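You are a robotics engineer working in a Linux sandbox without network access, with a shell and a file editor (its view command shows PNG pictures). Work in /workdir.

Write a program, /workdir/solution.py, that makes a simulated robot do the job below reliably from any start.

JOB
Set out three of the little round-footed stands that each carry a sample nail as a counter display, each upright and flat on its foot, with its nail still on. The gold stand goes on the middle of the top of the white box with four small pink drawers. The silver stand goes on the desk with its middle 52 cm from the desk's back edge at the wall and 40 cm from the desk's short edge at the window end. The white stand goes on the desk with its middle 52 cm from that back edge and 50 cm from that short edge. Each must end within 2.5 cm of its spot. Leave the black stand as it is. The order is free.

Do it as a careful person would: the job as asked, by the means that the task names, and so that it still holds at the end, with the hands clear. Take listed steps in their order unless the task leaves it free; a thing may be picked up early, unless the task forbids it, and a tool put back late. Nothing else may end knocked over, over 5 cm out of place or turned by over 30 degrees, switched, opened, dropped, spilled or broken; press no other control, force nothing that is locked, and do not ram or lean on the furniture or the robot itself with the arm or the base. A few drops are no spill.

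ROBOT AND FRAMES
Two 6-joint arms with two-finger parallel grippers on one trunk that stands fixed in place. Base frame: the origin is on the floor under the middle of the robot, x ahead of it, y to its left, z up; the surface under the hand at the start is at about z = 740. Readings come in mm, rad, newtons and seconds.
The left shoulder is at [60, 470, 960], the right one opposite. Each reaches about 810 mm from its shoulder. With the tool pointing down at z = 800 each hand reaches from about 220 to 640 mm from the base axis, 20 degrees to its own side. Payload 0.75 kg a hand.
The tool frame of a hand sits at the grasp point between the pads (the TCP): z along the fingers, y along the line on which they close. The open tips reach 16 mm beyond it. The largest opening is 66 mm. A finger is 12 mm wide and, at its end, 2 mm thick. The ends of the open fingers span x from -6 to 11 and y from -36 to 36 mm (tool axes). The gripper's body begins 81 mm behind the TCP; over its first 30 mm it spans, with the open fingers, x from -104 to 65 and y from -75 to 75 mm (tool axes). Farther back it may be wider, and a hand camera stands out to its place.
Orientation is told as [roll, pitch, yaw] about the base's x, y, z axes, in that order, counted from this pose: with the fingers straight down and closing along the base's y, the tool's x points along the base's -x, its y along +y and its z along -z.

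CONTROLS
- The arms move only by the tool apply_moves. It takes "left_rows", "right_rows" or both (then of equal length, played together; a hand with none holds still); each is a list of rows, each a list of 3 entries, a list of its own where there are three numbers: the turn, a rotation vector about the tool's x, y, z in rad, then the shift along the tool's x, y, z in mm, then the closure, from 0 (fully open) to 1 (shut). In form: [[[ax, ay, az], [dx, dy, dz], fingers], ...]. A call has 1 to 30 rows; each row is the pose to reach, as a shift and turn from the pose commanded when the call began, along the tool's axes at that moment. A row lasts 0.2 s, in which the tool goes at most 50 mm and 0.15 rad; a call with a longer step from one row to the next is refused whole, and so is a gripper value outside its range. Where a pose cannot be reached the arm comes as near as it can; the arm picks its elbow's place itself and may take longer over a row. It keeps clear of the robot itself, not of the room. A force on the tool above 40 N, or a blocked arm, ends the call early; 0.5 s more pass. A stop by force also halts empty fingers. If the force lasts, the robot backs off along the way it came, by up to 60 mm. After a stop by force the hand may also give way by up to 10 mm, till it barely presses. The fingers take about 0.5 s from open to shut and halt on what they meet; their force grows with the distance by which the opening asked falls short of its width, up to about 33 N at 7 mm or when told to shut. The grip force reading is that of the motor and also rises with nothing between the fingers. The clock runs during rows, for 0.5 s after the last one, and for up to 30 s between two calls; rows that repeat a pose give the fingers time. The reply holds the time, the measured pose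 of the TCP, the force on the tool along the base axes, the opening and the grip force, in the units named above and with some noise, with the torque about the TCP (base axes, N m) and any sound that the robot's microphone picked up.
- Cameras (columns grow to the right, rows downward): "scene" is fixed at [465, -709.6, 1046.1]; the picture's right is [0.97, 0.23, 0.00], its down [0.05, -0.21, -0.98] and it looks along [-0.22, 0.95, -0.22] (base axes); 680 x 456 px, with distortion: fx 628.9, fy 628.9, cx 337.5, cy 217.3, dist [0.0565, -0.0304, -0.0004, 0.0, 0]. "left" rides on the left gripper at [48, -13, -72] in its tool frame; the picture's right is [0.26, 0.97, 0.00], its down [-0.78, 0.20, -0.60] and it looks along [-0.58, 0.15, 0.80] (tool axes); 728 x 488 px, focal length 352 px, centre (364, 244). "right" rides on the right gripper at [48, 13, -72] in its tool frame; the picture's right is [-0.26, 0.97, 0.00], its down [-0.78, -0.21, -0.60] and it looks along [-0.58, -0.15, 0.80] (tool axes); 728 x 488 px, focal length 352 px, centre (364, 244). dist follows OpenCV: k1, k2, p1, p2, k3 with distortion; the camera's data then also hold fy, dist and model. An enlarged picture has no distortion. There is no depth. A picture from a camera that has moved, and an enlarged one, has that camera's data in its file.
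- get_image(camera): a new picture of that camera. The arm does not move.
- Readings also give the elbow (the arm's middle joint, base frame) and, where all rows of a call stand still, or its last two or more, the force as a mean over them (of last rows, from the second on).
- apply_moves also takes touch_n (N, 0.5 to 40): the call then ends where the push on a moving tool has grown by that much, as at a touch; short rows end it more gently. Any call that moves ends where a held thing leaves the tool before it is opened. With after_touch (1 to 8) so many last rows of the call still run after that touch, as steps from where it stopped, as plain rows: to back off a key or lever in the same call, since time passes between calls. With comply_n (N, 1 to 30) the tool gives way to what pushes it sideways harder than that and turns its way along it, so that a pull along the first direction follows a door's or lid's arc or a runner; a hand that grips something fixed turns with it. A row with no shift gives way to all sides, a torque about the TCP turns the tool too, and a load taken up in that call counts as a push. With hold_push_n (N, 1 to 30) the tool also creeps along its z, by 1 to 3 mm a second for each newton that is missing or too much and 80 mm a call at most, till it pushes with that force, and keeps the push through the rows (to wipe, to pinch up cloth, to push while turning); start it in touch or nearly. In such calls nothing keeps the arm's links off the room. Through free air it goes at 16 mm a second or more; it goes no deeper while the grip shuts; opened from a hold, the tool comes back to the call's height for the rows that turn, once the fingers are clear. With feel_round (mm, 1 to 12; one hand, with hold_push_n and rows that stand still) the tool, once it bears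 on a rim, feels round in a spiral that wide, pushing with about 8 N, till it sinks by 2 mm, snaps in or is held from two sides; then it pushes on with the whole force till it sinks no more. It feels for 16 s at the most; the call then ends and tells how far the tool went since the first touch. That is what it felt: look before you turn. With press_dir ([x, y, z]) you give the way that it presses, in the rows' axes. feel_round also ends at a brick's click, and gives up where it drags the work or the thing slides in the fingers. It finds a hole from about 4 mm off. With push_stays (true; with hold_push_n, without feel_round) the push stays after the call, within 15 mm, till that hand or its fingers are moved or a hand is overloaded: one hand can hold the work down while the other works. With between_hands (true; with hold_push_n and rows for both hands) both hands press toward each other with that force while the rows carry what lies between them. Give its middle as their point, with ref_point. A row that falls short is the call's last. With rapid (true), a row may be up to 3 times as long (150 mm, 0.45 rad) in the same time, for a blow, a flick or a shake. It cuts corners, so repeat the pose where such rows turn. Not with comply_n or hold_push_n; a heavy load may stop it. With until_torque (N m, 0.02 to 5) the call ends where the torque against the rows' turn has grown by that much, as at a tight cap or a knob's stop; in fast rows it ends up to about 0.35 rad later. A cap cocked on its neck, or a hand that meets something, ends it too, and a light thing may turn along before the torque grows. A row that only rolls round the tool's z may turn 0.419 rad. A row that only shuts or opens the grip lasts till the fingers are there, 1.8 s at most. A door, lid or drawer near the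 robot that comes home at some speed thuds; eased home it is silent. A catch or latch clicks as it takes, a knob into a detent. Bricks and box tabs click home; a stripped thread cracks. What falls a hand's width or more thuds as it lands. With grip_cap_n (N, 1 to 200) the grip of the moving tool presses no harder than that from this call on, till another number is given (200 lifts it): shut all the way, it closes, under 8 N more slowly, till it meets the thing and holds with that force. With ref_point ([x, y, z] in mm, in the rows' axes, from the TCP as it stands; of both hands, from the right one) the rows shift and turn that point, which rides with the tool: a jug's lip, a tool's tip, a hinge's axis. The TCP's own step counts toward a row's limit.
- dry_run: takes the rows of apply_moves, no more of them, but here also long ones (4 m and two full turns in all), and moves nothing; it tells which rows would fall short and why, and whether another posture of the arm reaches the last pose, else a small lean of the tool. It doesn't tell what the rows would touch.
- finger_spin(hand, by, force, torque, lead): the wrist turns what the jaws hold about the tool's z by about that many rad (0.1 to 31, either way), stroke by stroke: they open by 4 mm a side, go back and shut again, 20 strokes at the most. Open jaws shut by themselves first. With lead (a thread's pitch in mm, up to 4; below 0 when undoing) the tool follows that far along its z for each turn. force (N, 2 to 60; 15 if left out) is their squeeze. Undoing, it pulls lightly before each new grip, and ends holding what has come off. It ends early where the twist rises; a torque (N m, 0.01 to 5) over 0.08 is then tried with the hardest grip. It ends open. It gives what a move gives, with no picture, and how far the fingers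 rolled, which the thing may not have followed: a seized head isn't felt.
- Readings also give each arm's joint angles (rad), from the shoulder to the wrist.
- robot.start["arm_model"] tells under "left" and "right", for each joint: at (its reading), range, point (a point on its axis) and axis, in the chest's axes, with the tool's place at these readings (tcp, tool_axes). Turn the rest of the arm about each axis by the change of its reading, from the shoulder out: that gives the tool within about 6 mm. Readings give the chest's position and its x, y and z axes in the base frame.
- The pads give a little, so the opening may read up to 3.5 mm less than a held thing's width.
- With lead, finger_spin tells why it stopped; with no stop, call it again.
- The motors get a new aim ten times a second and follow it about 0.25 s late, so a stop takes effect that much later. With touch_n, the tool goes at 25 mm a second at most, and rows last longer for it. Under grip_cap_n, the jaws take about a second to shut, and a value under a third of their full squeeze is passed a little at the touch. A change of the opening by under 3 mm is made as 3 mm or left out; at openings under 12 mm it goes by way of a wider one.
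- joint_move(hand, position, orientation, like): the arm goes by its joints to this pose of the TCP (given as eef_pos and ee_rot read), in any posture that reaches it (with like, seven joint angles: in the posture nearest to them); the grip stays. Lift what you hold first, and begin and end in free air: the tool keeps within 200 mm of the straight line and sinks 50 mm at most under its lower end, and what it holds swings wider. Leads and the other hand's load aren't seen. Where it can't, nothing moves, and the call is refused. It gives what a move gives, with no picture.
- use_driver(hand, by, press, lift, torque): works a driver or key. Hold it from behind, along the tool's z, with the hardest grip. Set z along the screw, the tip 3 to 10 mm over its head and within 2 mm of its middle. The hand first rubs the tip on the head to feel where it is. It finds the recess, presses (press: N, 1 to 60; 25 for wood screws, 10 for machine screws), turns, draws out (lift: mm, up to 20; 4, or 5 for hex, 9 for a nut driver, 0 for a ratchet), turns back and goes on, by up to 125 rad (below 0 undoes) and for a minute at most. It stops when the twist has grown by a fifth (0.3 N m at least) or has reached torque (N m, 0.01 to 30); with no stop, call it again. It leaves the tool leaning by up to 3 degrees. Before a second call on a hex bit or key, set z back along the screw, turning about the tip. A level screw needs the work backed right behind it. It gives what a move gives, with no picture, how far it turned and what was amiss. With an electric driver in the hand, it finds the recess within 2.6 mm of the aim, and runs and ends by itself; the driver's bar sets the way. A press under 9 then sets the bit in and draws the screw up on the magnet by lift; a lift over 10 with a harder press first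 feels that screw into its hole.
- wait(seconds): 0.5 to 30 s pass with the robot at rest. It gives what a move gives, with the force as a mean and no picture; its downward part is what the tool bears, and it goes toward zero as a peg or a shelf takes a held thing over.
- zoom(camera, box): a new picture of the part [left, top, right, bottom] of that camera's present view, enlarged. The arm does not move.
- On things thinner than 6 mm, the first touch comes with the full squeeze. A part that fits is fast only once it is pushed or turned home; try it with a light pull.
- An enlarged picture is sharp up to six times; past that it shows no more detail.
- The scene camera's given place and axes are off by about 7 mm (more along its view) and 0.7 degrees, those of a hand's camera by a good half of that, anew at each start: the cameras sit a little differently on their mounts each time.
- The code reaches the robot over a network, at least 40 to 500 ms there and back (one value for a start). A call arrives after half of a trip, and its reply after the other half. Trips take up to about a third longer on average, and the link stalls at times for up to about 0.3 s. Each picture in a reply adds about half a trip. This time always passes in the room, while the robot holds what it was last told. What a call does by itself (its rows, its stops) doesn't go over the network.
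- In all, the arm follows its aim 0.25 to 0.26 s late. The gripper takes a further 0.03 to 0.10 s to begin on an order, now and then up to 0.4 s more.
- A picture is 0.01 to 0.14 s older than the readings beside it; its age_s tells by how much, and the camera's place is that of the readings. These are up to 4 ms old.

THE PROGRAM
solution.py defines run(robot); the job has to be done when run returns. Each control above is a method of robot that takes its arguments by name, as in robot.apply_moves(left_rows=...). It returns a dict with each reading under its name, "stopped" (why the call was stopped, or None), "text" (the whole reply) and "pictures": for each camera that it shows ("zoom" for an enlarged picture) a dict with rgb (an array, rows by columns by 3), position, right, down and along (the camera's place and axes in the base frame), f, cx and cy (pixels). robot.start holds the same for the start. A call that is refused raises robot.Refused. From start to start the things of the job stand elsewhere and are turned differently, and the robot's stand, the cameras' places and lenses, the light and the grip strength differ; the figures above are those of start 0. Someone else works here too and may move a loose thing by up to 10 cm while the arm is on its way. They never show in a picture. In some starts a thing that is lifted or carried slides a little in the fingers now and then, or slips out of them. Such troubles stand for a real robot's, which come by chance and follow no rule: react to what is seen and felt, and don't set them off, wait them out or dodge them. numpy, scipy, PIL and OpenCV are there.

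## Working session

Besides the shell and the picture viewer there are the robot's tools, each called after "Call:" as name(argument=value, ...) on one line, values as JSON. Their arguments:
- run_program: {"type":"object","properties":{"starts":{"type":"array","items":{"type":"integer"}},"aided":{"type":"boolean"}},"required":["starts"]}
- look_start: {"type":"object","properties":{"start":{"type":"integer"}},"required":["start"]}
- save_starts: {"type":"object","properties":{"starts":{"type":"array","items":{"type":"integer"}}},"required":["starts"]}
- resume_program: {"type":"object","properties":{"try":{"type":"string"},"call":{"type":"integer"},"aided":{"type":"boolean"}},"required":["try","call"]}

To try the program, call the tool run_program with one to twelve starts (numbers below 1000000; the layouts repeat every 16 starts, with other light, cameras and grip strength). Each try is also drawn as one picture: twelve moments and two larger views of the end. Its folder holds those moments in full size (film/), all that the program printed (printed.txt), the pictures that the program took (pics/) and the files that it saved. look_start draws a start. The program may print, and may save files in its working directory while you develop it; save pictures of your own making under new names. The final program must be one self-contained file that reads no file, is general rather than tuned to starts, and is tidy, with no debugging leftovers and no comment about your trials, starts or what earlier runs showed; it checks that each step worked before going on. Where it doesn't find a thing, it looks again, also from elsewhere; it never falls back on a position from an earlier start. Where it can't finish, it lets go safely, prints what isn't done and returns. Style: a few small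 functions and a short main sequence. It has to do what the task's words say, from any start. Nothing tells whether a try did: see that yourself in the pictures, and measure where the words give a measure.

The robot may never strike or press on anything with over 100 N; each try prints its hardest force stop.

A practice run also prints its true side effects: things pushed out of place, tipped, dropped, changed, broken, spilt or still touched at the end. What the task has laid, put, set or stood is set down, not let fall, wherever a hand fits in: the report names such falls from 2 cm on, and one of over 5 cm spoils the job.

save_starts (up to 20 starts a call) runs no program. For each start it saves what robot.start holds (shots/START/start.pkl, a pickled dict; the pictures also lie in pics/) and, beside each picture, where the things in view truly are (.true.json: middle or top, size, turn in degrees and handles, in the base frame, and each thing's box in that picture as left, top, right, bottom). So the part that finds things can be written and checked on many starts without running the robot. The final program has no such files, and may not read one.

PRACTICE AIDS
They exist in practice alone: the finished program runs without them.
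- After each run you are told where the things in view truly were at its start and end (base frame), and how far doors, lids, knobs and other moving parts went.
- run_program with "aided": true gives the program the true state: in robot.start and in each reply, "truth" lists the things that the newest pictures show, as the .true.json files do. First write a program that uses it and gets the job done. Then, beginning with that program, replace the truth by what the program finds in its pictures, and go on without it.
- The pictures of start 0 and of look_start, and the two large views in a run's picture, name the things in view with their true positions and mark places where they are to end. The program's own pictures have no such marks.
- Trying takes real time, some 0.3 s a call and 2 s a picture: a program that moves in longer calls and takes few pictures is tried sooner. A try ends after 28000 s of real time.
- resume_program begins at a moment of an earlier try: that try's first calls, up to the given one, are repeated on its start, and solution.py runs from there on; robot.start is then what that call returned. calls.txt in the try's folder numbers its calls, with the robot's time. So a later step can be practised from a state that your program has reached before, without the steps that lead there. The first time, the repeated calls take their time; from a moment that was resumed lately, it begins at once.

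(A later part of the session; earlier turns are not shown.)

Call:
run_program(starts=[0], aided=true)

```text
start 0: the program ran to its end; ended at 19 s after 15 calls; force stops 0; side effects: none; picture: runs/002_start0/film.png
truly, at the start (base frame, mm): gold practice stand middle [340.0, -10.0, 761.0], turned -90.0 degrees; nail art organiser middle [443.0, 143.0, 785.0], turned 118.0 degrees; silver practice stand middle [340.0, -110.0, 761.0], turned -90.0 degrees; white practice stand middle [360.0, -220.0, 761.0], turned -90.0 degrees; rough-edged practice nail middle [360.0, -220.0, 782.0], turned -90.0 degrees; natural practice nail middle [340.0, -110.0, 782.0], turned -90.0 degrees; used practice nail middle [360.0, -330.0, 782.0], turned -90.0 degrees; black practice stand middle [360.0, -330.0, 761.0], turned -90.0 degrees; natural practice nail middle [340.0, -10.0, 782.0], turned -90.0 degrees; pad dish middle [502.0, -250.0, 748.0], turned -90.0 degrees; cotton pad middle [502.0, -250.0, 745.0], its own corners [[468.0, -231.0, 745.0], [477.0, -280.0, 745.0], [536.0, -270.0, 745.0], [527.0, -220.0, 745.0]], 100% lying open; dispenser lid middle [614.0, -220.0, 838.0], turned to 0.0 degrees (shut 0.0, open 125.0); dispenser pump head middle [615.0, -220.0, 786.0], turned -90.0 degrees; pink gel polish brush cap middle [610.0, -130.0, 778.0], turned -107.0 degrees; remover dispenser middle [615.0, -220.0, 782.0], turned -90.0 degrees; cotton pad middle [500.0, -370.0, 741.0], its own corners [[463.0, -357.0, 741.0], [480.0, -404.0, 741.0], [537.0, -383.0, 741.0], [520.0, -336.0, 741.0]], 100% lying open
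truly, at the end (base frame, mm): gold practice stand middle [340.0, -10.0, 761.0], turned -90.0 degrees; nail art organiser middle [443.0, 143.0, 785.0], turned 118.0 degrees; silver practice stand middle [340.0, -110.0, 761.0], turned -90.0 degrees; manicure desk top [605.0, -550.0, 740.0], turned -90.0 degrees; white practice stand middle [360.0, -220.0, 761.0], turned -90.0 degrees; used practice nail middle [360.0, -330.0, 782.0], turned -90.0 degrees; black practice stand middle [360.0, -330.0, 761.0], turned -90.0 degrees; rough-edged practice nail middle [360.0, -220.0, 782.0], turned -90.0 degrees; cotton pad middle [500.0, -370.0, 741.0], its own corners [[463.0, -357.0, 741.0], [480.0, -404.0, 741.0], [537.0, -383.0, 741.0], [520.0, -336.0, 741.0]], 100% lying open; natural practice nail middle [340.0, -10.0, 782.0], turned -90.0 degrees; pad dish middle [502.0, -250.0, 748.0], turned -90.0 degrees; cotton pad middle [502.0, -250.0, 745.0], its own corners [[468.0, -231.0, 745.0], [477.0, -280.0, 745.0], [536.0, -270.0, 745.0], [527.0, -220.0, 745.0]], 100% lying open; natural practice nail middle [340.0, -110.0, 782.0], turned -90.0 degrees; dispenser lid middle [614.0, -220.0, 838.0], turned to 0.0 degrees (shut 0.0, open 125.0); dispenser pump head middle [615.0, -220.0, 786.0], turned -90.0 degrees; case catch middle [449.0, 283.0, 842.0], turned to 0.0 degrees (shut 0.0, open 90.0)
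truly, parts that move: dispenser lid turns from 0 (shut) to 125 (open) degrees: 0 at the start, 0 to 0 on the way, 0 at the end; case catch turns from 0 (shut) to 90 (open) degrees: 0 at the start, 0 to 0 on the way, 0 at the end
 -3.1, 0.8]
left_mean force: [0.93, -2.04, 1.44]
left_ft_torque: [0.12, 0.12, -0.01]
left_opening: 65.9
left_grasp_force: 0.1
left_joint angles: [1.068, 0.412, 0.0, 0.918, 0.0, 1.826, 1.065]
left_elbow: [144.1, 317.0, 1210.9]
right_eef_pos: [361.9, -219.1, 833.0]
right_ee_rot: [0.007, -0.009, 0.003]
right_wrist_force: [-1.5, -2.2, 1.8]
right_mean force: [-1.42, -1.71, 2.63]
right_ft_torque: [-0.08, 0.0, 0.11]
right_opening: 65.9
right_grasp_force: 0.1
right_joint angles: [0.693, 0.346, 0.0, 1.908, 0.0, 0.88, 0.689]
right_elbow: [181.1, -369.0, 1221.9]
right joints allow a turn about the tool's z of: [2.269, -3.665]
chest position: [-0.0, -0.1, 959.9]
chest axes: [[1.0, 0.0, 0.0], [0.0, 1.0, 0.0], [0.0, 0.0, 1.0]] [] ['stopped', 'text', 't', 'left_eef_pos', 'left_ee_rot', 'left_wrist_force', 'left_mean force', 'left_ft_torque', 'left_opening', 'left_grasp_force', 'left_joint angles', 'left_elbow', 'right_eef_pos', 'right_ee_rot', 'right_wrist_force', 'right_mean force', 'right_ft_torque', 'right_opening', 'right_grasp_force', 'right_joint angles', 'right_elbow', "right joints allow a turn about the tool's z of", 'chest position', 'chest axes', 'truth', 'pictures']
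CMD right (330, -350, 1000) (0, 0, 0) 
 t: 19.2
left_eef_pos: [283.1, 64.1, 1083.6]
left_ee_rot: [0.01, 0.005, -0.002]
left_wrist_force: [1.0, -2.0, 1.8]
left_mean force: [0.8, -1.89, 0.61]
left_ft_torque: [0.1, 0.1, -0.04]
left_opening: 65.9
left_grasp_force: 0.0
left_joint angles: [1.068, 0.41, 0.0, 0.918, 0.0, 1.826, 1.065]
left_elbow: [144.1, 317.0, 1210.9]
right_eef_pos: [330.5, -351.4, 991.6]
right_ee_rot: [0.0, 0.018, 0.0]
right_wrist_force: [1.9, 2.9, -8.5]
right_mean force: [0.49, 0.96, -8.54]
right_ft_torque: [0.07, -0.35, -0.01]
right_opening: 65.9
right_grasp_force: 0.1
right_joint angles: [0.408, -0.171, 0.0, 1.991, 0.007, 1.337, 0.407]
right_elbow: [67.1, -466.9, 1266.1]
right joints allow a turn about the tool's z of: [2.618, -3.316]
chest position: [-0.0, -0.1, 959.9]
chest axes: [[1.0, 0.0, 0.0], [0.0, 1.0, 0.0], [0.0, 0.0, 1.0]] [] ['stopped', 'text', 't', 'left_eef_pos', 'left_ee_rot', 'left_wrist_force', 'left_mean force', 'left_ft_torque', 'left_opening', 'left_grasp_force', 'left_joint angles', 'left_elbow', 'right_eef_pos', 'right_ee_rot', 'right_wrist_force', 'right_mean force', 'right_ft_torque', 'right_opening', 'right_grasp_force', 'right_joint angles', 'right_elbow', "right joints allow a turn about the tool's z of", 'chest position', 'chest axes', 'truth', 'pictures']
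```

```bash
cd /workdir; ls -R runs/002_start0; cat runs/002_start0/calls.txt; grep -E "CMD|right_eef|right_ee_rot|right_open|right_mean|right_grasp" runs/002_start0/printed.txt; head -c 6000 runs/002_start0/printed.txt | tail -c 2500
```

```text
runs/002_start0:
calls.txt
film
film.png
log.pkl
pics
printed.txt
solution.py

runs/002_start0/film:
00_0s.png
01_0s.png
02_5s.png
03_5s.png
04_5s.png
05_11s.png
06_11s.png
07_16s.png
08_16s.png
09_16s.png
10_19s.png
11_19s.png

runs/002_start0/pics:
000_left.json
000_left.png
000_right.json
000_right.png
000_scene.json
000_scene.png
001_zoom.json
001_zoom.png
002_zoom.json
002_zoom.png
003_zoom.json
003_zoom.png
011_zoom.json
011_zoom.png
013_zoom.json
013_zoom.png
016_zoom.json
016_zoom.png
017_right.json
017_right.png
1 0.1 s zoom
2 0.4 s zoom
3 0.6 s zoom
4 2.3 s apply_moves
5 3.8 s apply_moves
6 5.2 s apply_moves
7 6.7 s apply_moves
8 10.6 s apply_moves
9 10.7 s zoom
10 12.2 s apply_moves
11 12.3 s zoom
12 16.3 s apply_moves
13 16.4 s zoom
14 16.6 s get_image
15 19.2 s apply_moves
CMD right (360, -220, 900) (0, 0, 0) 
right_eef_pos: [361.3, -216.3, 905.1]
right_ee_rot: [0.008, -0.009, 0.0]
right_mean force: [1.82, 2.51, 5.63]
right_opening: 65.9
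right_grasp_force: 0.0
chest axes: [[1.0, 0.0, 0.0], [0.0, 1.0, 0.0], [0.0, 0.0, 1.0]] [] ['stopped', 'text', 't', 'left_eef_pos', 'left_ee_rot', 'left_wrist_force', 'left_mean force', 'left_ft_torque', 'left_opening', 'left_grasp_force', 'left_joint angles', 'left_elbow', 'right_eef_pos', 'right_ee_rot', 'right_wrist_force', 'right_mean force', 'right_ft_torque', 'right_opening', 'right_grasp_force', 'right_joint angles', 'right_elbow', "right joints allow a turn about the tool's z of", 'chest position', 'chest axes', 'truth', 'pictures']
CMD right (360, -220, 830) (0, 0, 0) 
right_eef_pos: [362.6, -217.3, 835.5]
right_ee_rot: [0.012, -0.01, 0.0]
right_mean force: [1.19, 2.58, 5.58]
right_opening: 65.9
right_grasp_force: 0.0
chest axes: [[1.0, 0.0, 0.0], [0.0, 1.0, 0.0], [0.0, 0.0, 1.0]] [] ['stopped', 'text', 't', 'left_eef_pos', 'left_ee_rot', 'left_wrist_force', 'left_mean force', 'left_ft_torque', 'left_opening', 'left_grasp_force', 'left_joint angles', 'left_elbow', 'right_eef_pos', 'right_ee_rot', 'right_wrist_force', 'right_mean force', 'right_ft_torque', 'right_opening', 'right_grasp_force', 'right_joint angles', 'right_elbow', "right joints allow a turn about the tool's z of", 'chest position', 'chest axes', 'truth', 'pictures']
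CMD right (360, -220, 830) (0, 0, 0) 
right_eef_pos: [362.8, -217.6, 835.0]
right_ee_rot: [0.01, -0.014, 0.002]
right_mean force: [2.35, 1.86, 5.98]
right_opening: 44.2
right_grasp_force: 0.1
chest axes: [[1.0, 0.0, 0.0], [0.0, 1.0, 0.0], [0.0, 0.0, 1.0]] [] ['stopped', 'text', 't', 'left_eef_pos', 'left_ee_rot', 'left_wrist_force', 'left_mean force', 'left_ft_torque', 'left_opening', 'left_grasp_force', 'left_joint angles', 'left_elbow', 'right_eef_pos', 'right_ee_rot', 'right_wrist_force', 'right_mean force', 'right_ft_torque', 'right_opening', 'right_grasp_force', 'right_joint angles', 'right_elbow', "right joints allow a turn about the tool's z of", 'chest position', 'chest axes', 'truth', 'pictures']
CMD right (360, -220, 830) (0, 0, 0) 
right_eef_pos: [362.3, -218.0, 834.5]
right_ee_rot: [0.009, -0.011, 0.002]
right_mean force: [-1.48, -1.05, 3.59]
right_opening: 13.1
right_grasp_force: 0.1
chest axes: [[1.0, 0.0, 0.0], [0.0, 1.0, 0.0], [0.0, 0.0, 1.0]] [] ['stopped', 'text', 't', 'left_eef_pos', 'left_ee_rot', 'left_wrist_force', 'left_mean force', 'left_ft_torque', 'left_opening', 'left_grasp_force', 'left_joint angles', 'left_elbow', 'right_eef_pos', 'right_ee_rot', 'right_wrist_force', 'right_mean force', 'right_ft_torque', 'right_opening', 'right_grasp_force', 'right_joint angles', 'right_elbow', "right joints allow a turn about the tool's z of", 'chest position', 'chest axes', 'truth', 'pictures']
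CMD right (360, -220, 830) (0, 0, 1.57) 
right_eef_pos: [362.0, -218.5, 834.0]
right_ee_rot: [-0.01, -0.007, 1.569]
right_mean force: [-1.63, -1.01, 2.53]
right_opening: 13.1
right_grasp_force: 0.0
chest axes: [[1.0, 0.0, 0.0], [0.0, 1.0, 0.0], [0.0, 0.0, 1.0]] [] ['stopped', 'text', 't', 'left_eef_pos', 'left_ee_rot', 'left_wrist_force', 'left_mean force', 'left_ft_torque', 'left_opening', 'left_grasp_force', 'left_joint angles', 'left_elbow', 'right_eef_pos', 'right_ee_rot', 'right_wrist_force', 'right_mean force', 'right_ft_torque', 'right_opening', 'right_grasp_force', 'right_joint angles', 'right_elbow', "right joints allow a turn about the tool's z of", 'chest position', 'chest axes', 'truth', 'pictures']
CMD right (360, -220, 830) (0, 0, 1.57) 
right_eef_pos: [362.3, -218.8, 833.5]
right_ee_rot: [-0.008, -0.009, 1.569]
right_mean force: [0.78, 1.74, 3.82]
right_opening: 44.2
right_grasp_force: 0.1
chest axes: [[1.0, 0.0, 0.0], [0.0, 1.0, 0.0], [0.0, 0.0, 1.0]] [] ['stopped', 'text', 't', 'left_eef_pos', 'left_ee_rot', 'left_wrist_force', 'left_mean force', 'left_ft_torque', 'left_opening', 'left_grasp_force', 'left_joint angles', 'left_elbow', 'right_eef_pos', 'right_ee_rot', 'right_wrist_force', 'right_mean force', 'right_ft_torque', 'right_opening', 'right_grasp_force', 'right_joint angles', 'right_elbow', "right joints allow a turn about the tool's z of", 'chest position', 'chest axes', 'truth', 'pictures']
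CMD right (360, -220, 830) (0, 0, 0) 
right_eef_pos: [361.9, -219.1, 833.0]
right_ee_rot: [0.007, -0.009, 0.003]
right_mean force: [-1.42, -1.71, 2.63]
right_opening: 65.9
right_grasp_force: 0.1
chest axes: [[1.0, 0.0, 0.0], [0.0, 1.0, 0.0], [0.0, 0.0, 1.0]] [] ['stopped', 'text', 't', 'left_eef_pos', 'left_ee_rot', 'left_wrist_force', 'left_mean force', 'left_ft_torque', 'left_opening', 'left_grasp_force', 'left_joint angles', 'left_elbow', 'right_eef_pos', 'right_ee_rot', 'right_wrist_force', 'right_mean force', 'right_ft_torque', 'right_opening', 'right_grasp_force', 'right_joint angles', 'right_elbow', "right joints allow a turn about the tool's z of", 'chest position', 'chest axes', 'truth', 'pictures']
CMD right (330, -350, 1000) (0, 0, 0) 
right_eef_pos: [330.5, -351.4, 991.6]
right_ee_rot: [0.0, 0.018, 0.0]
right_mean force: [0.49, 0.96, -8.54]
right_opening: 65.9
right_grasp_force: 0.1
chest axes: [[1.0, 0.0, 0.0], [0.0, 1.0, 0.0], [0.0, 0.0, 1.0]] [] ['stopped', 'text', 't', 'left_eef_pos', 'left_ee_rot', 'left_wrist_force', 'left_mean force', 'left_ft_torque', 'left_opening', 'left_grasp_force', 'left_joint angles', 'left_elbow', 'right_eef_pos', 'right_ee_rot', 'right_wrist_force', 'right_mean force', 'right_ft_torque', 'right_opening', 'right_grasp_force', 'right_joint angles', 'right_elbow', "right joints allow a turn about the tool's z of", 'chest position', 'chest axes', 'truth', 'pictures']
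ray([0.9737, 0.228 , 0.    ]), 'down': array([ 0.0496, -0.212 , -0.976 ]), 'along': array([-0.2225,  0.9503, -0.2177]), 'f': 3764.5, 'cx': 277.3, 'cy': -919.4, 'age_s': 0.106, 'rgb': (455, 680, 3)}
CMD right (360, -220, 900) (0, 0, 0) 
 t: 2.3
left_eef_pos: [283.0, 64.1, 1083.9]
left_ee_rot: [0.012, 0.005, -0.002]
left_wrist_force: [3.0, -5.7, 3.5]
left_mean force: [3.07, -6.13, 4.59]
left_ft_torque: [0.28, 0.26, 0.03]
left_opening: 65.9
left_grasp_force: 0.0
left_joint angles: [1.068, 0.412, 0.0, 0.916, 0.0, 1.827, 1.065]
left_elbow: [144.1, 317.0, 1210.9]
right_eef_pos: [361.3, -216.3, 905.1]
right_ee_rot: [0.008, -0.009, 0.0]
right_wrist_force: [2.1, 3.5, 5.8]
right_mean force: [1.82, 2.51, 5.63]
right_ft_torque: [-0.34, 0.25, 0.03]
right_opening: 65.9
right_grasp_force: 0.0
right_joint angles: [0.7, 0.22, 0.0, 1.819, 0.002, 1.093, 0.698]
right_elbow: [153.9, -390.9, 1239.9]
right joints allow a turn about the tool's z of: [2.269, -3.665]
chest position: [-0.0, -0.1, 959.9]
chest axes: [[1.0, 0.0, 0.0], [0.0, 1.0, 0.0], [0.0, 0.0, 1.0]] [] ['stopped', 'text', 't', 'left_eef_pos', 'left_ee_rot', 'left_wrist_force', 'left_mean force', 'left_ft_torque', 'left_opening', 'left_grasp_force', 'left_joint angles', 'left_elbow', 'right_eef_pos', 'right_ee_rot', 'right_wrist_force', 'right_mean force', 'right_ft_torque', 'right_opening', 'right_grasp_force', 'right_joint angles', 'right_elbow', "right joints allow a turn about the tool's z of", 'chest position', 'chest axes', 'truth', 'pictures']
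CMD right (360, -220, 830) (0, 0, 0) 
 t: 3.8
left_eef_pos: [283.0, 64.1, 1083.8]
left_ee_rot: [0.012, 0.005, -0.002]
left_wrist_force: [3.3, -4.5, 4.0]
left_mean force: [3.33, -5.35, 3.99]
left_ft_torque: [0.24, 0.22, -0.02]
left_opening: 65.9
left_grasp_force: 0.1
left_joint angles: [1.068, 0.412, 0.0, 0.916, 0.0, 1.827, 1.065]
left_elbow: [144.1, 317.0, 1210.9]
right_eef_pos: [362.6, -217.3, 835.5]
right_ee_rot: [0.012, -0.01, 0.0]
right_wrist_force: [1.6, 3.0, 6.6]
right_mean force: [1.19, 2.58, 5.58]
right_ft_torque: [-0.32, 0.27, 0.06]
right_opening: 65.9
right_grasp_force: 0.0
right_joint angles: [0.695, 0.342, 0.0, 1.902, 0.003, 0.881, 0.693]
right_elbow: [179.9, -369.8, 1222.9]
right joints allow a turn about the tool's z of: [2.269, -3.665]
chest position: [-0.0, -0.1, 959.9]
chest axes: [[1.0, 0.0, 0.0], [0.0, 1.0, 0.0], [0.0, 0.0, 1.0]] [] ['stopped', 'text', 't', 'left_eef_pos', 'left_ee_rot', 'left_wrist_force', 'left_mean force', 'left_ft_torque', 'left_op
```

View /workdir/runs/002_start0/film.png

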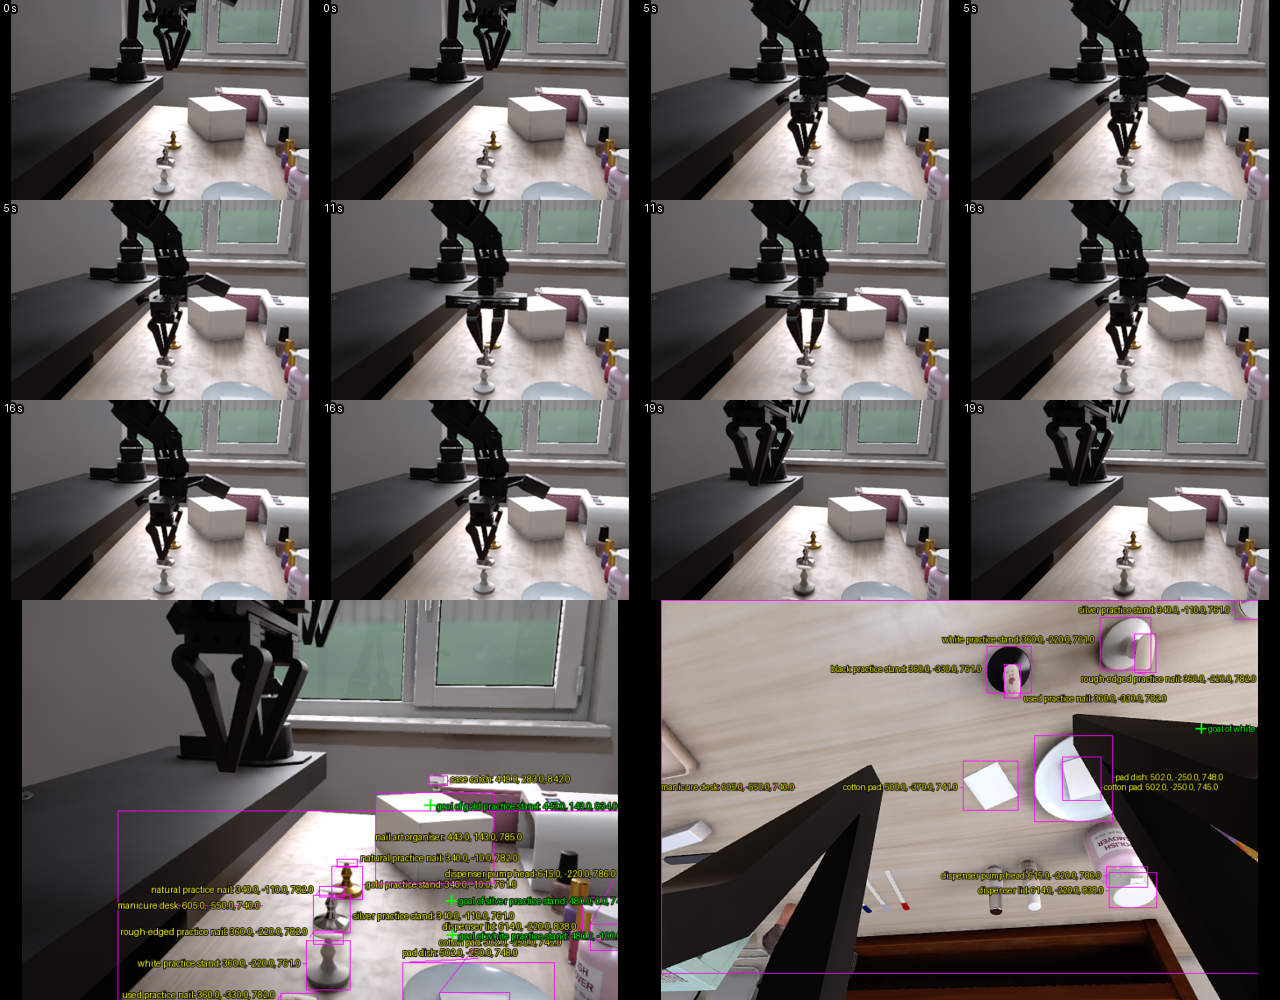

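```bash
cd /workdir; cat > mont.py <<'E'
import sys
from PIL import Image
out,cols,scale=sys.argv[1],int(sys.argv[2]),float(sys.argv[3])
ims=[Image.open(f).convert('RGB') for f in sys.argv[4:]]
w=int(max(i.width for i in ims)*scale);h=int(max(i.height for i in ims)*scale)
W=Image.new('RGB',(w*cols,h*((len(ims)+cols-1)//cols)))
for k,i in enumerate(ims): W.paste(i.resize((int(i.width*scale),int(i.height*scale)),Image.LANCZOS),(w*(k%cols),h*(k//cols)))
W.save(out)
E
P=runs/002_start0/pics; python3 mont.py /tmp/a.png 2 1 $P/001_zoom.png $P/003_zoom.png $P/011_zoom.png $P/013_zoom.png $P/016_zoom.png $P/017_right.png; cat $P/003_zoom.json; python3 -c "
import pickle
L=pickle.load(open('runs/002_start0/log.pkl','rb'))
for r in L:
  for t in r['truth']:
    if 'desk' in t['name']: print(t)
print([t['name'] for t in L[-2]['truth']])
print(L[-2]['truth'][0])
"
```

```text
{"position": [465.0, -709.6, 1046.1], "right": [0.9737, 0.228, 0.0], "down": [0.0496, -0.212, -0.976], "along": [-0.2225, 0.9503, -0.2177], "f": 3764.5, "cx": 277.3, "cy": -919.4, "age_s": 0.106}['gold practice stand', 'nail art organiser', 'silver practice stand', 'white practice stand', 'rough-edged practice nail', 'used practice nail', 'natural practice nail', 'black practice stand', 'pad dish', 'cotton pad', 'natural practice nail', 'cotton pad', 'dispenser lid', 'dispenser pump head', 'remover dispenser', 'pink gel polish brush cap']
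{'name': 'gold practice stand', 'centre': [340.0, -10.0, 761.0], 'size': [44.0, 44.0, 43.0], 'yaw': -90.0, 'tilt': 0, 'foot_top_z': [740.0, 783.0]}
```

View /tmp/a.png

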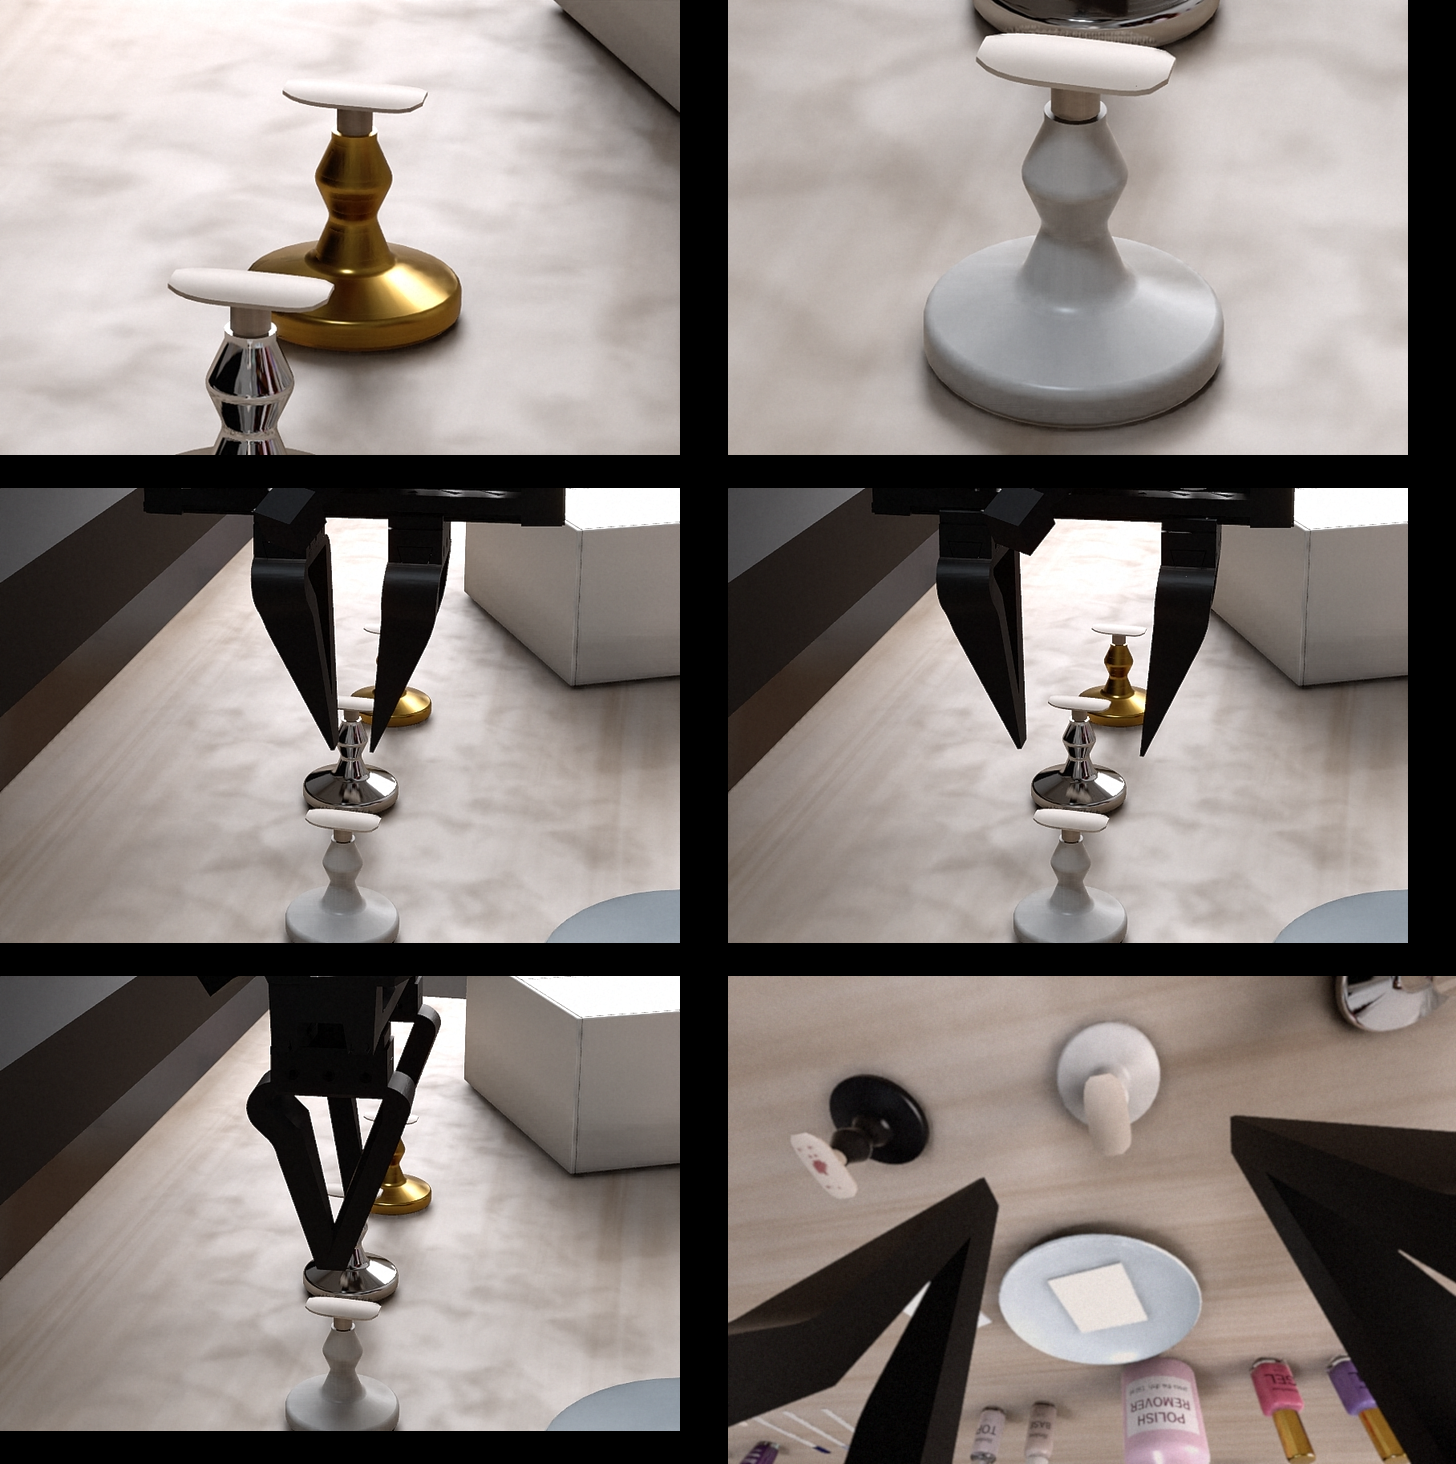

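```bash
cd /workdir; mkdir -p dev; cat > dev/m1.py <<'E'
import json,numpy as np,cv2
def ray(c,u,v):
    if 'dist' in c:
        K=np.array([[c['f'],0,c['cx']],[0,c['fy'],c['cy']],[0,0,1]])
        x,y=cv2.undistortPoints(np.array([[[u,v]]],float),K,np.array(c['dist'],float)).ravel()
    else: x,y=(u-c['cx'])/c['f'],(v-c['cy'])/c['f']
    d=np.array(c['right'])*x+np.array(c['down'])*y+np.array(c['along']); return np.array(c['position']),d/np.linalg.norm(d)
def tri(obs):
    A=0;b=0
    for s,u,v in obs:
        o,d=ray(json.load(open(f'shots/{s}/pics/000_scene.json')),u,v); M=np.eye(3)-np.outer(d,d); A=A+M;b=b+M@o
    return np.linalg.solve(A,b)
print('platform top corner',tri([(0,347,174),(1,263,189),(3,298,172),(5,182,126),(6,355,137)]))
print('platform bottom corner',tri([(0,347,203),(6,355,164),(1,262,219)]))
c=json.load(open('runs/002_start0/pics/001_zoom.json'))
P=np.array([340,-10,740.])
o=np.array(c['position']); n=P-o; n[2]=0; n/=np.linalg.norm(n); t=np.array([n[1],-n[0],0])
for name,u,v in [('rim R top',461,288),('rim R bot',460,312),('cone top R',393,255),('waist R',378,217),('waist L',329,217),('bulb R',393,177),('bulb L',315,177),('neck R',378,135),('neck L',331,135),('peg R',372,112),('peg L',337,112),('nail R',428,95),('nail L',283,90)]:
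    o,d=ray(c,u,v); q=o+d*((P-o)@n)/(d@n); print(name,round((q-P)@t,1),round(q[2]-740,1))
for s in range(20):
    print(s,[ (json.load(open(f'shots/{s}/pics/000_{h}.json'))['f'],'dist' in json.load(open(f'shots/{s}/pics/000_{h}.json'))) for h in ['left','right']],end=' ')
    import pickle
    from scipy.spatial.transform import Rotation as Rot
    d=pickle.load(open(f'shots/{s}/start.pkl','rb'))
    for h in ['left','right']:
        R=Rot.from_euler('xyz',d[h+'_ee_rot']).as_matrix()@np.diag([-1.,1,-1]); c=d['pictures'][h]
        print(np.round(R.T@(c['position']-d[h+'_eef_pos']),1),np.round(R.T@c['along'],3),c['rgb'].shape[:2],end=' ')
    print()
E
python3 dev/m1.py
cat > solution.py <<'E'
import pickle, numpy as np
from scipy.spatial.transform import Rotation as Rot
DOWN = np.diag([-1.,1.,-1.])
LOG=[]
def pose(r,h):
    return np.array(r[h+'_eef_pos'],float), Rot.from_euler('xyz',r[h+'_ee_rot']).as_matrix()@DOWN
class Arm:
    def __init__(s,robot,h):
        s.robot,s.h=robot,h; s.p,s.R=pose(robot.start,h); s.g=0.
    def move(s,p,rpy=(0,0,0),g=None,step=35,**kw):
        R=Rot.from_euler('xyz',rpy,degrees=True).as_matrix()@DOWN
        if g is not None: s.g=g
        d=s.R.T@(np.array(p)-s.p); w=Rot.from_matrix(s.R.T@R).as_rotvec()
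        n=int(max(1,np.ceil(np.linalg.norm(d)/step),np.ceil(np.linalg.norm(w)/.12)))
        rows=[[list(w*k/n),list(d*k/n),s.g] for k in list(range(1,n+1))+[n,n]]
        r=s.robot.apply_moves(**{s.h+'_rows':rows},**kw)
        s.p,s.R=np.array(p,float),R
        print('CMD',s.h,p,rpy,r[s.h+'_eef_pos'],r[s.h+'_ee_rot'],r['stopped'])
        return r
    def shot(s,*a,**k):
        s.move(*a,**k); r=s.robot.get_image(camera=s.h); r['hand']=s.h; LOG.append(r)
def run(robot):
    L=Arm(robot,'left'); R=Arm(robot,'right')
    R.shot((330,-350,1030))
    L.shot((280,80,1100),(0,15,0))
    L.shot((280,80,1100),(0,15,-30))
    L.shot((280,80,1100),(0,15,30))
    L.shot((400,100,1100),(0,0,0))
    L.shot((500,200,1100),(0,0,-15))
    L.shot((500,300,1100),(0,0,-15))
    L.shot((450,350,1100),(0,10,-90))
    L.shot((300,300,1100),(0,15,-45))
    L.shot((300,50,950),(0,0,0))
    L.shot((300,50,950),(0,-25,0))
    L.move((300,350,1050))
    R.shot((280,-100,1100),(0,15,0))
    R.shot((280,-100,1100),(0,15,45))
    R.shot((420,-100,1100),(0,0,45))
    R.shot((420,-100,1100),(0,0,90))
    R.shot((300,-100,950),(0,0,0))
    R.shot((300,-100,900),(0,-25,0))
    pickle.dump((robot.start,LOG),open('log.pkl','wb'))
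E
```

```text
platform top corner [177.13100893 579.79975531 839.45451749]
platform bottom corner [176.98987539 569.30561247 776.54833006]
rim R top 23.2 9.4
rim R bot 23.1 4.3
cone top R 9.4 16.2
waist R 6.3 24.3
waist L -3.5 24.0
bulb R 9.2 32.8
bulb L -6.4 32.5
neck R 6.1 41.6
neck L -3.3 41.5
peg R 4.9 46.5
peg L -2.1 46.3
nail R 15.9 50.3
nail L -12.9 50.8
0 [(352.2, False), (352.2, False)] [ 49.1 -13.1 -72.1] [-0.578  0.153  0.801] (488, 728) [ 47.7  11.8 -71.9] [-0.578 -0.152  0.802] (488, 728) 
1 [(352.2, False), (352.2, False)] [ 48.8 -13.8 -72.6] [-0.576  0.153  0.803] (488, 728) [ 47.7  12.7 -71.8] [-0.577 -0.153  0.802] (488, 728) 
2 [(352.2, False), (352.2, False)] [ 47.9 -12.4 -72.3] [-0.577  0.156  0.802] (488, 728) [ 49.1  12.9 -72.1] [-0.578 -0.152  0.802] (488, 728) 
3 [(352.2, False), (352.2, False)] [ 47.9 -12.3 -72.2] [-0.578  0.154  0.801] (488, 728) [ 48.8  13.3 -72.1] [-0.579 -0.151  0.802] (488, 728) 
4 [(352.2, False), (352.2, False)] [ 48.4 -12.5 -72.1] [-0.577  0.153  0.803] (488, 728) [ 49.1  12.2 -72.1] [-0.577 -0.152  0.802] (488, 728) 
5 [(352.2, False), (352.2, False)] [ 48.5 -12.4 -72.4] [-0.577  0.152  0.803] (488, 728) [ 48.8  12.4 -72. ] [-0.576 -0.153  0.803] (488, 728) 
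6 [(352.2, False), (352.2, False)] [ 48.5 -11.7 -72.4] [-0.578  0.152  0.802] (488, 728) [ 49.   12.2 -71.9] [-0.578 -0.153  0.802] (488, 728) 
7 [(352.2, False), (352.2, False)] [ 48.  -12.1 -72.8] [-0.576  0.153  0.803] (488, 728) [ 48.9  12.9 -72.1] [-0.577 -0.151  0.803] (488, 728) 
8 [(352.2, False), (352.2, False)] [ 48.1 -12.2 -72.3] [-0.576  0.153  0.803] (488, 728) [ 49.3  12.9 -72. ] [-0.576 -0.153  0.803] (488, 728) 
9 [(352.2, False), (352.2, False)] [ 48.  -12.5 -72.5] [-0.577  0.153  0.803] (488, 728) [ 49.1  13.2 -72.1] [-0.577 -0.155  0.802] (488, 728) 
10 [(352.2, False), (352.2, False)] [ 47.8 -12.1 -72.5] [-0.578  0.153  0.802] (488, 728) [ 48.9  12.7 -72. ] [-0.577 -0.153  0.803] (488, 728) 
11 [(352.2, False), (352.2, False)] [ 48.1 -11.8 -72.2] [-0.576  0.154  0.803] (488, 728) [ 49.2  12.7 -71.8] [-0.575 -0.151  0.804] (488, 728) 
12 [(352.2, False), (352.2, False)] [ 48.8 -13.1 -72.3] [-0.576  0.155  0.803] (488, 728) [ 47.5  12.5 -72.1] [-0.577 -0.152  0.802] (488, 728) 
13 [(352.2, False), (352.2, False)] [ 47.9 -13.4 -72.3] [-0.577  0.152  0.803] (488, 728) [ 48.1  13.7 -72.1] [-0.577 -0.154  0.802] (488, 728) 
14 [(352.2, False), (352.2, False)] [ 48.3 -13.4 -72.4] [-0.575  0.153  0.803] (488, 728) [ 47.6  13.1 -71.9] [-0.576 -0.152  0.803] (488, 728) 
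15 [(352.2, False), (352.2, False)] [ 47.5 -13.1 -72.7] [-0.577  0.152  0.802] (488, 728) [ 47.9  13.6 -72.2] [-0.578 -0.153  0.801] (488, 728) 
16 [(352.2, False), (352.2, False)] [ 46.6 -13.3 -70. ] [-0.577  0.154  0.802] (488, 728) [ 47.3  13.2 -71.9] [-0.577 -0.154  0.802] (488, 728) 
17 [(352.2, False), (352.2, False)] [ 47.5 -13.3 -72.4] [-0.577  0.151  0.803] (488, 728) [ 48.   13.3 -72.3] [-0.576 -0.153  0.803] (488, 728) 
18 [(352.2, False), (352.2, False)] [ 47.9 -12.2 -72.5] [-0.575  0.152  0.804] (488, 728) [ 49.1  12.7 -71.7] [-0.576 -0.154  0.803] (488, 728) 
19 [(352.2, False), (352.2, False)] [ 47.6 -12.8 -72.4] [-0.577  0.152  0.802] (488, 728) [ 48.7  13.1 -72.4] [-0.577 -0.153  0.803] (488, 728) 
```

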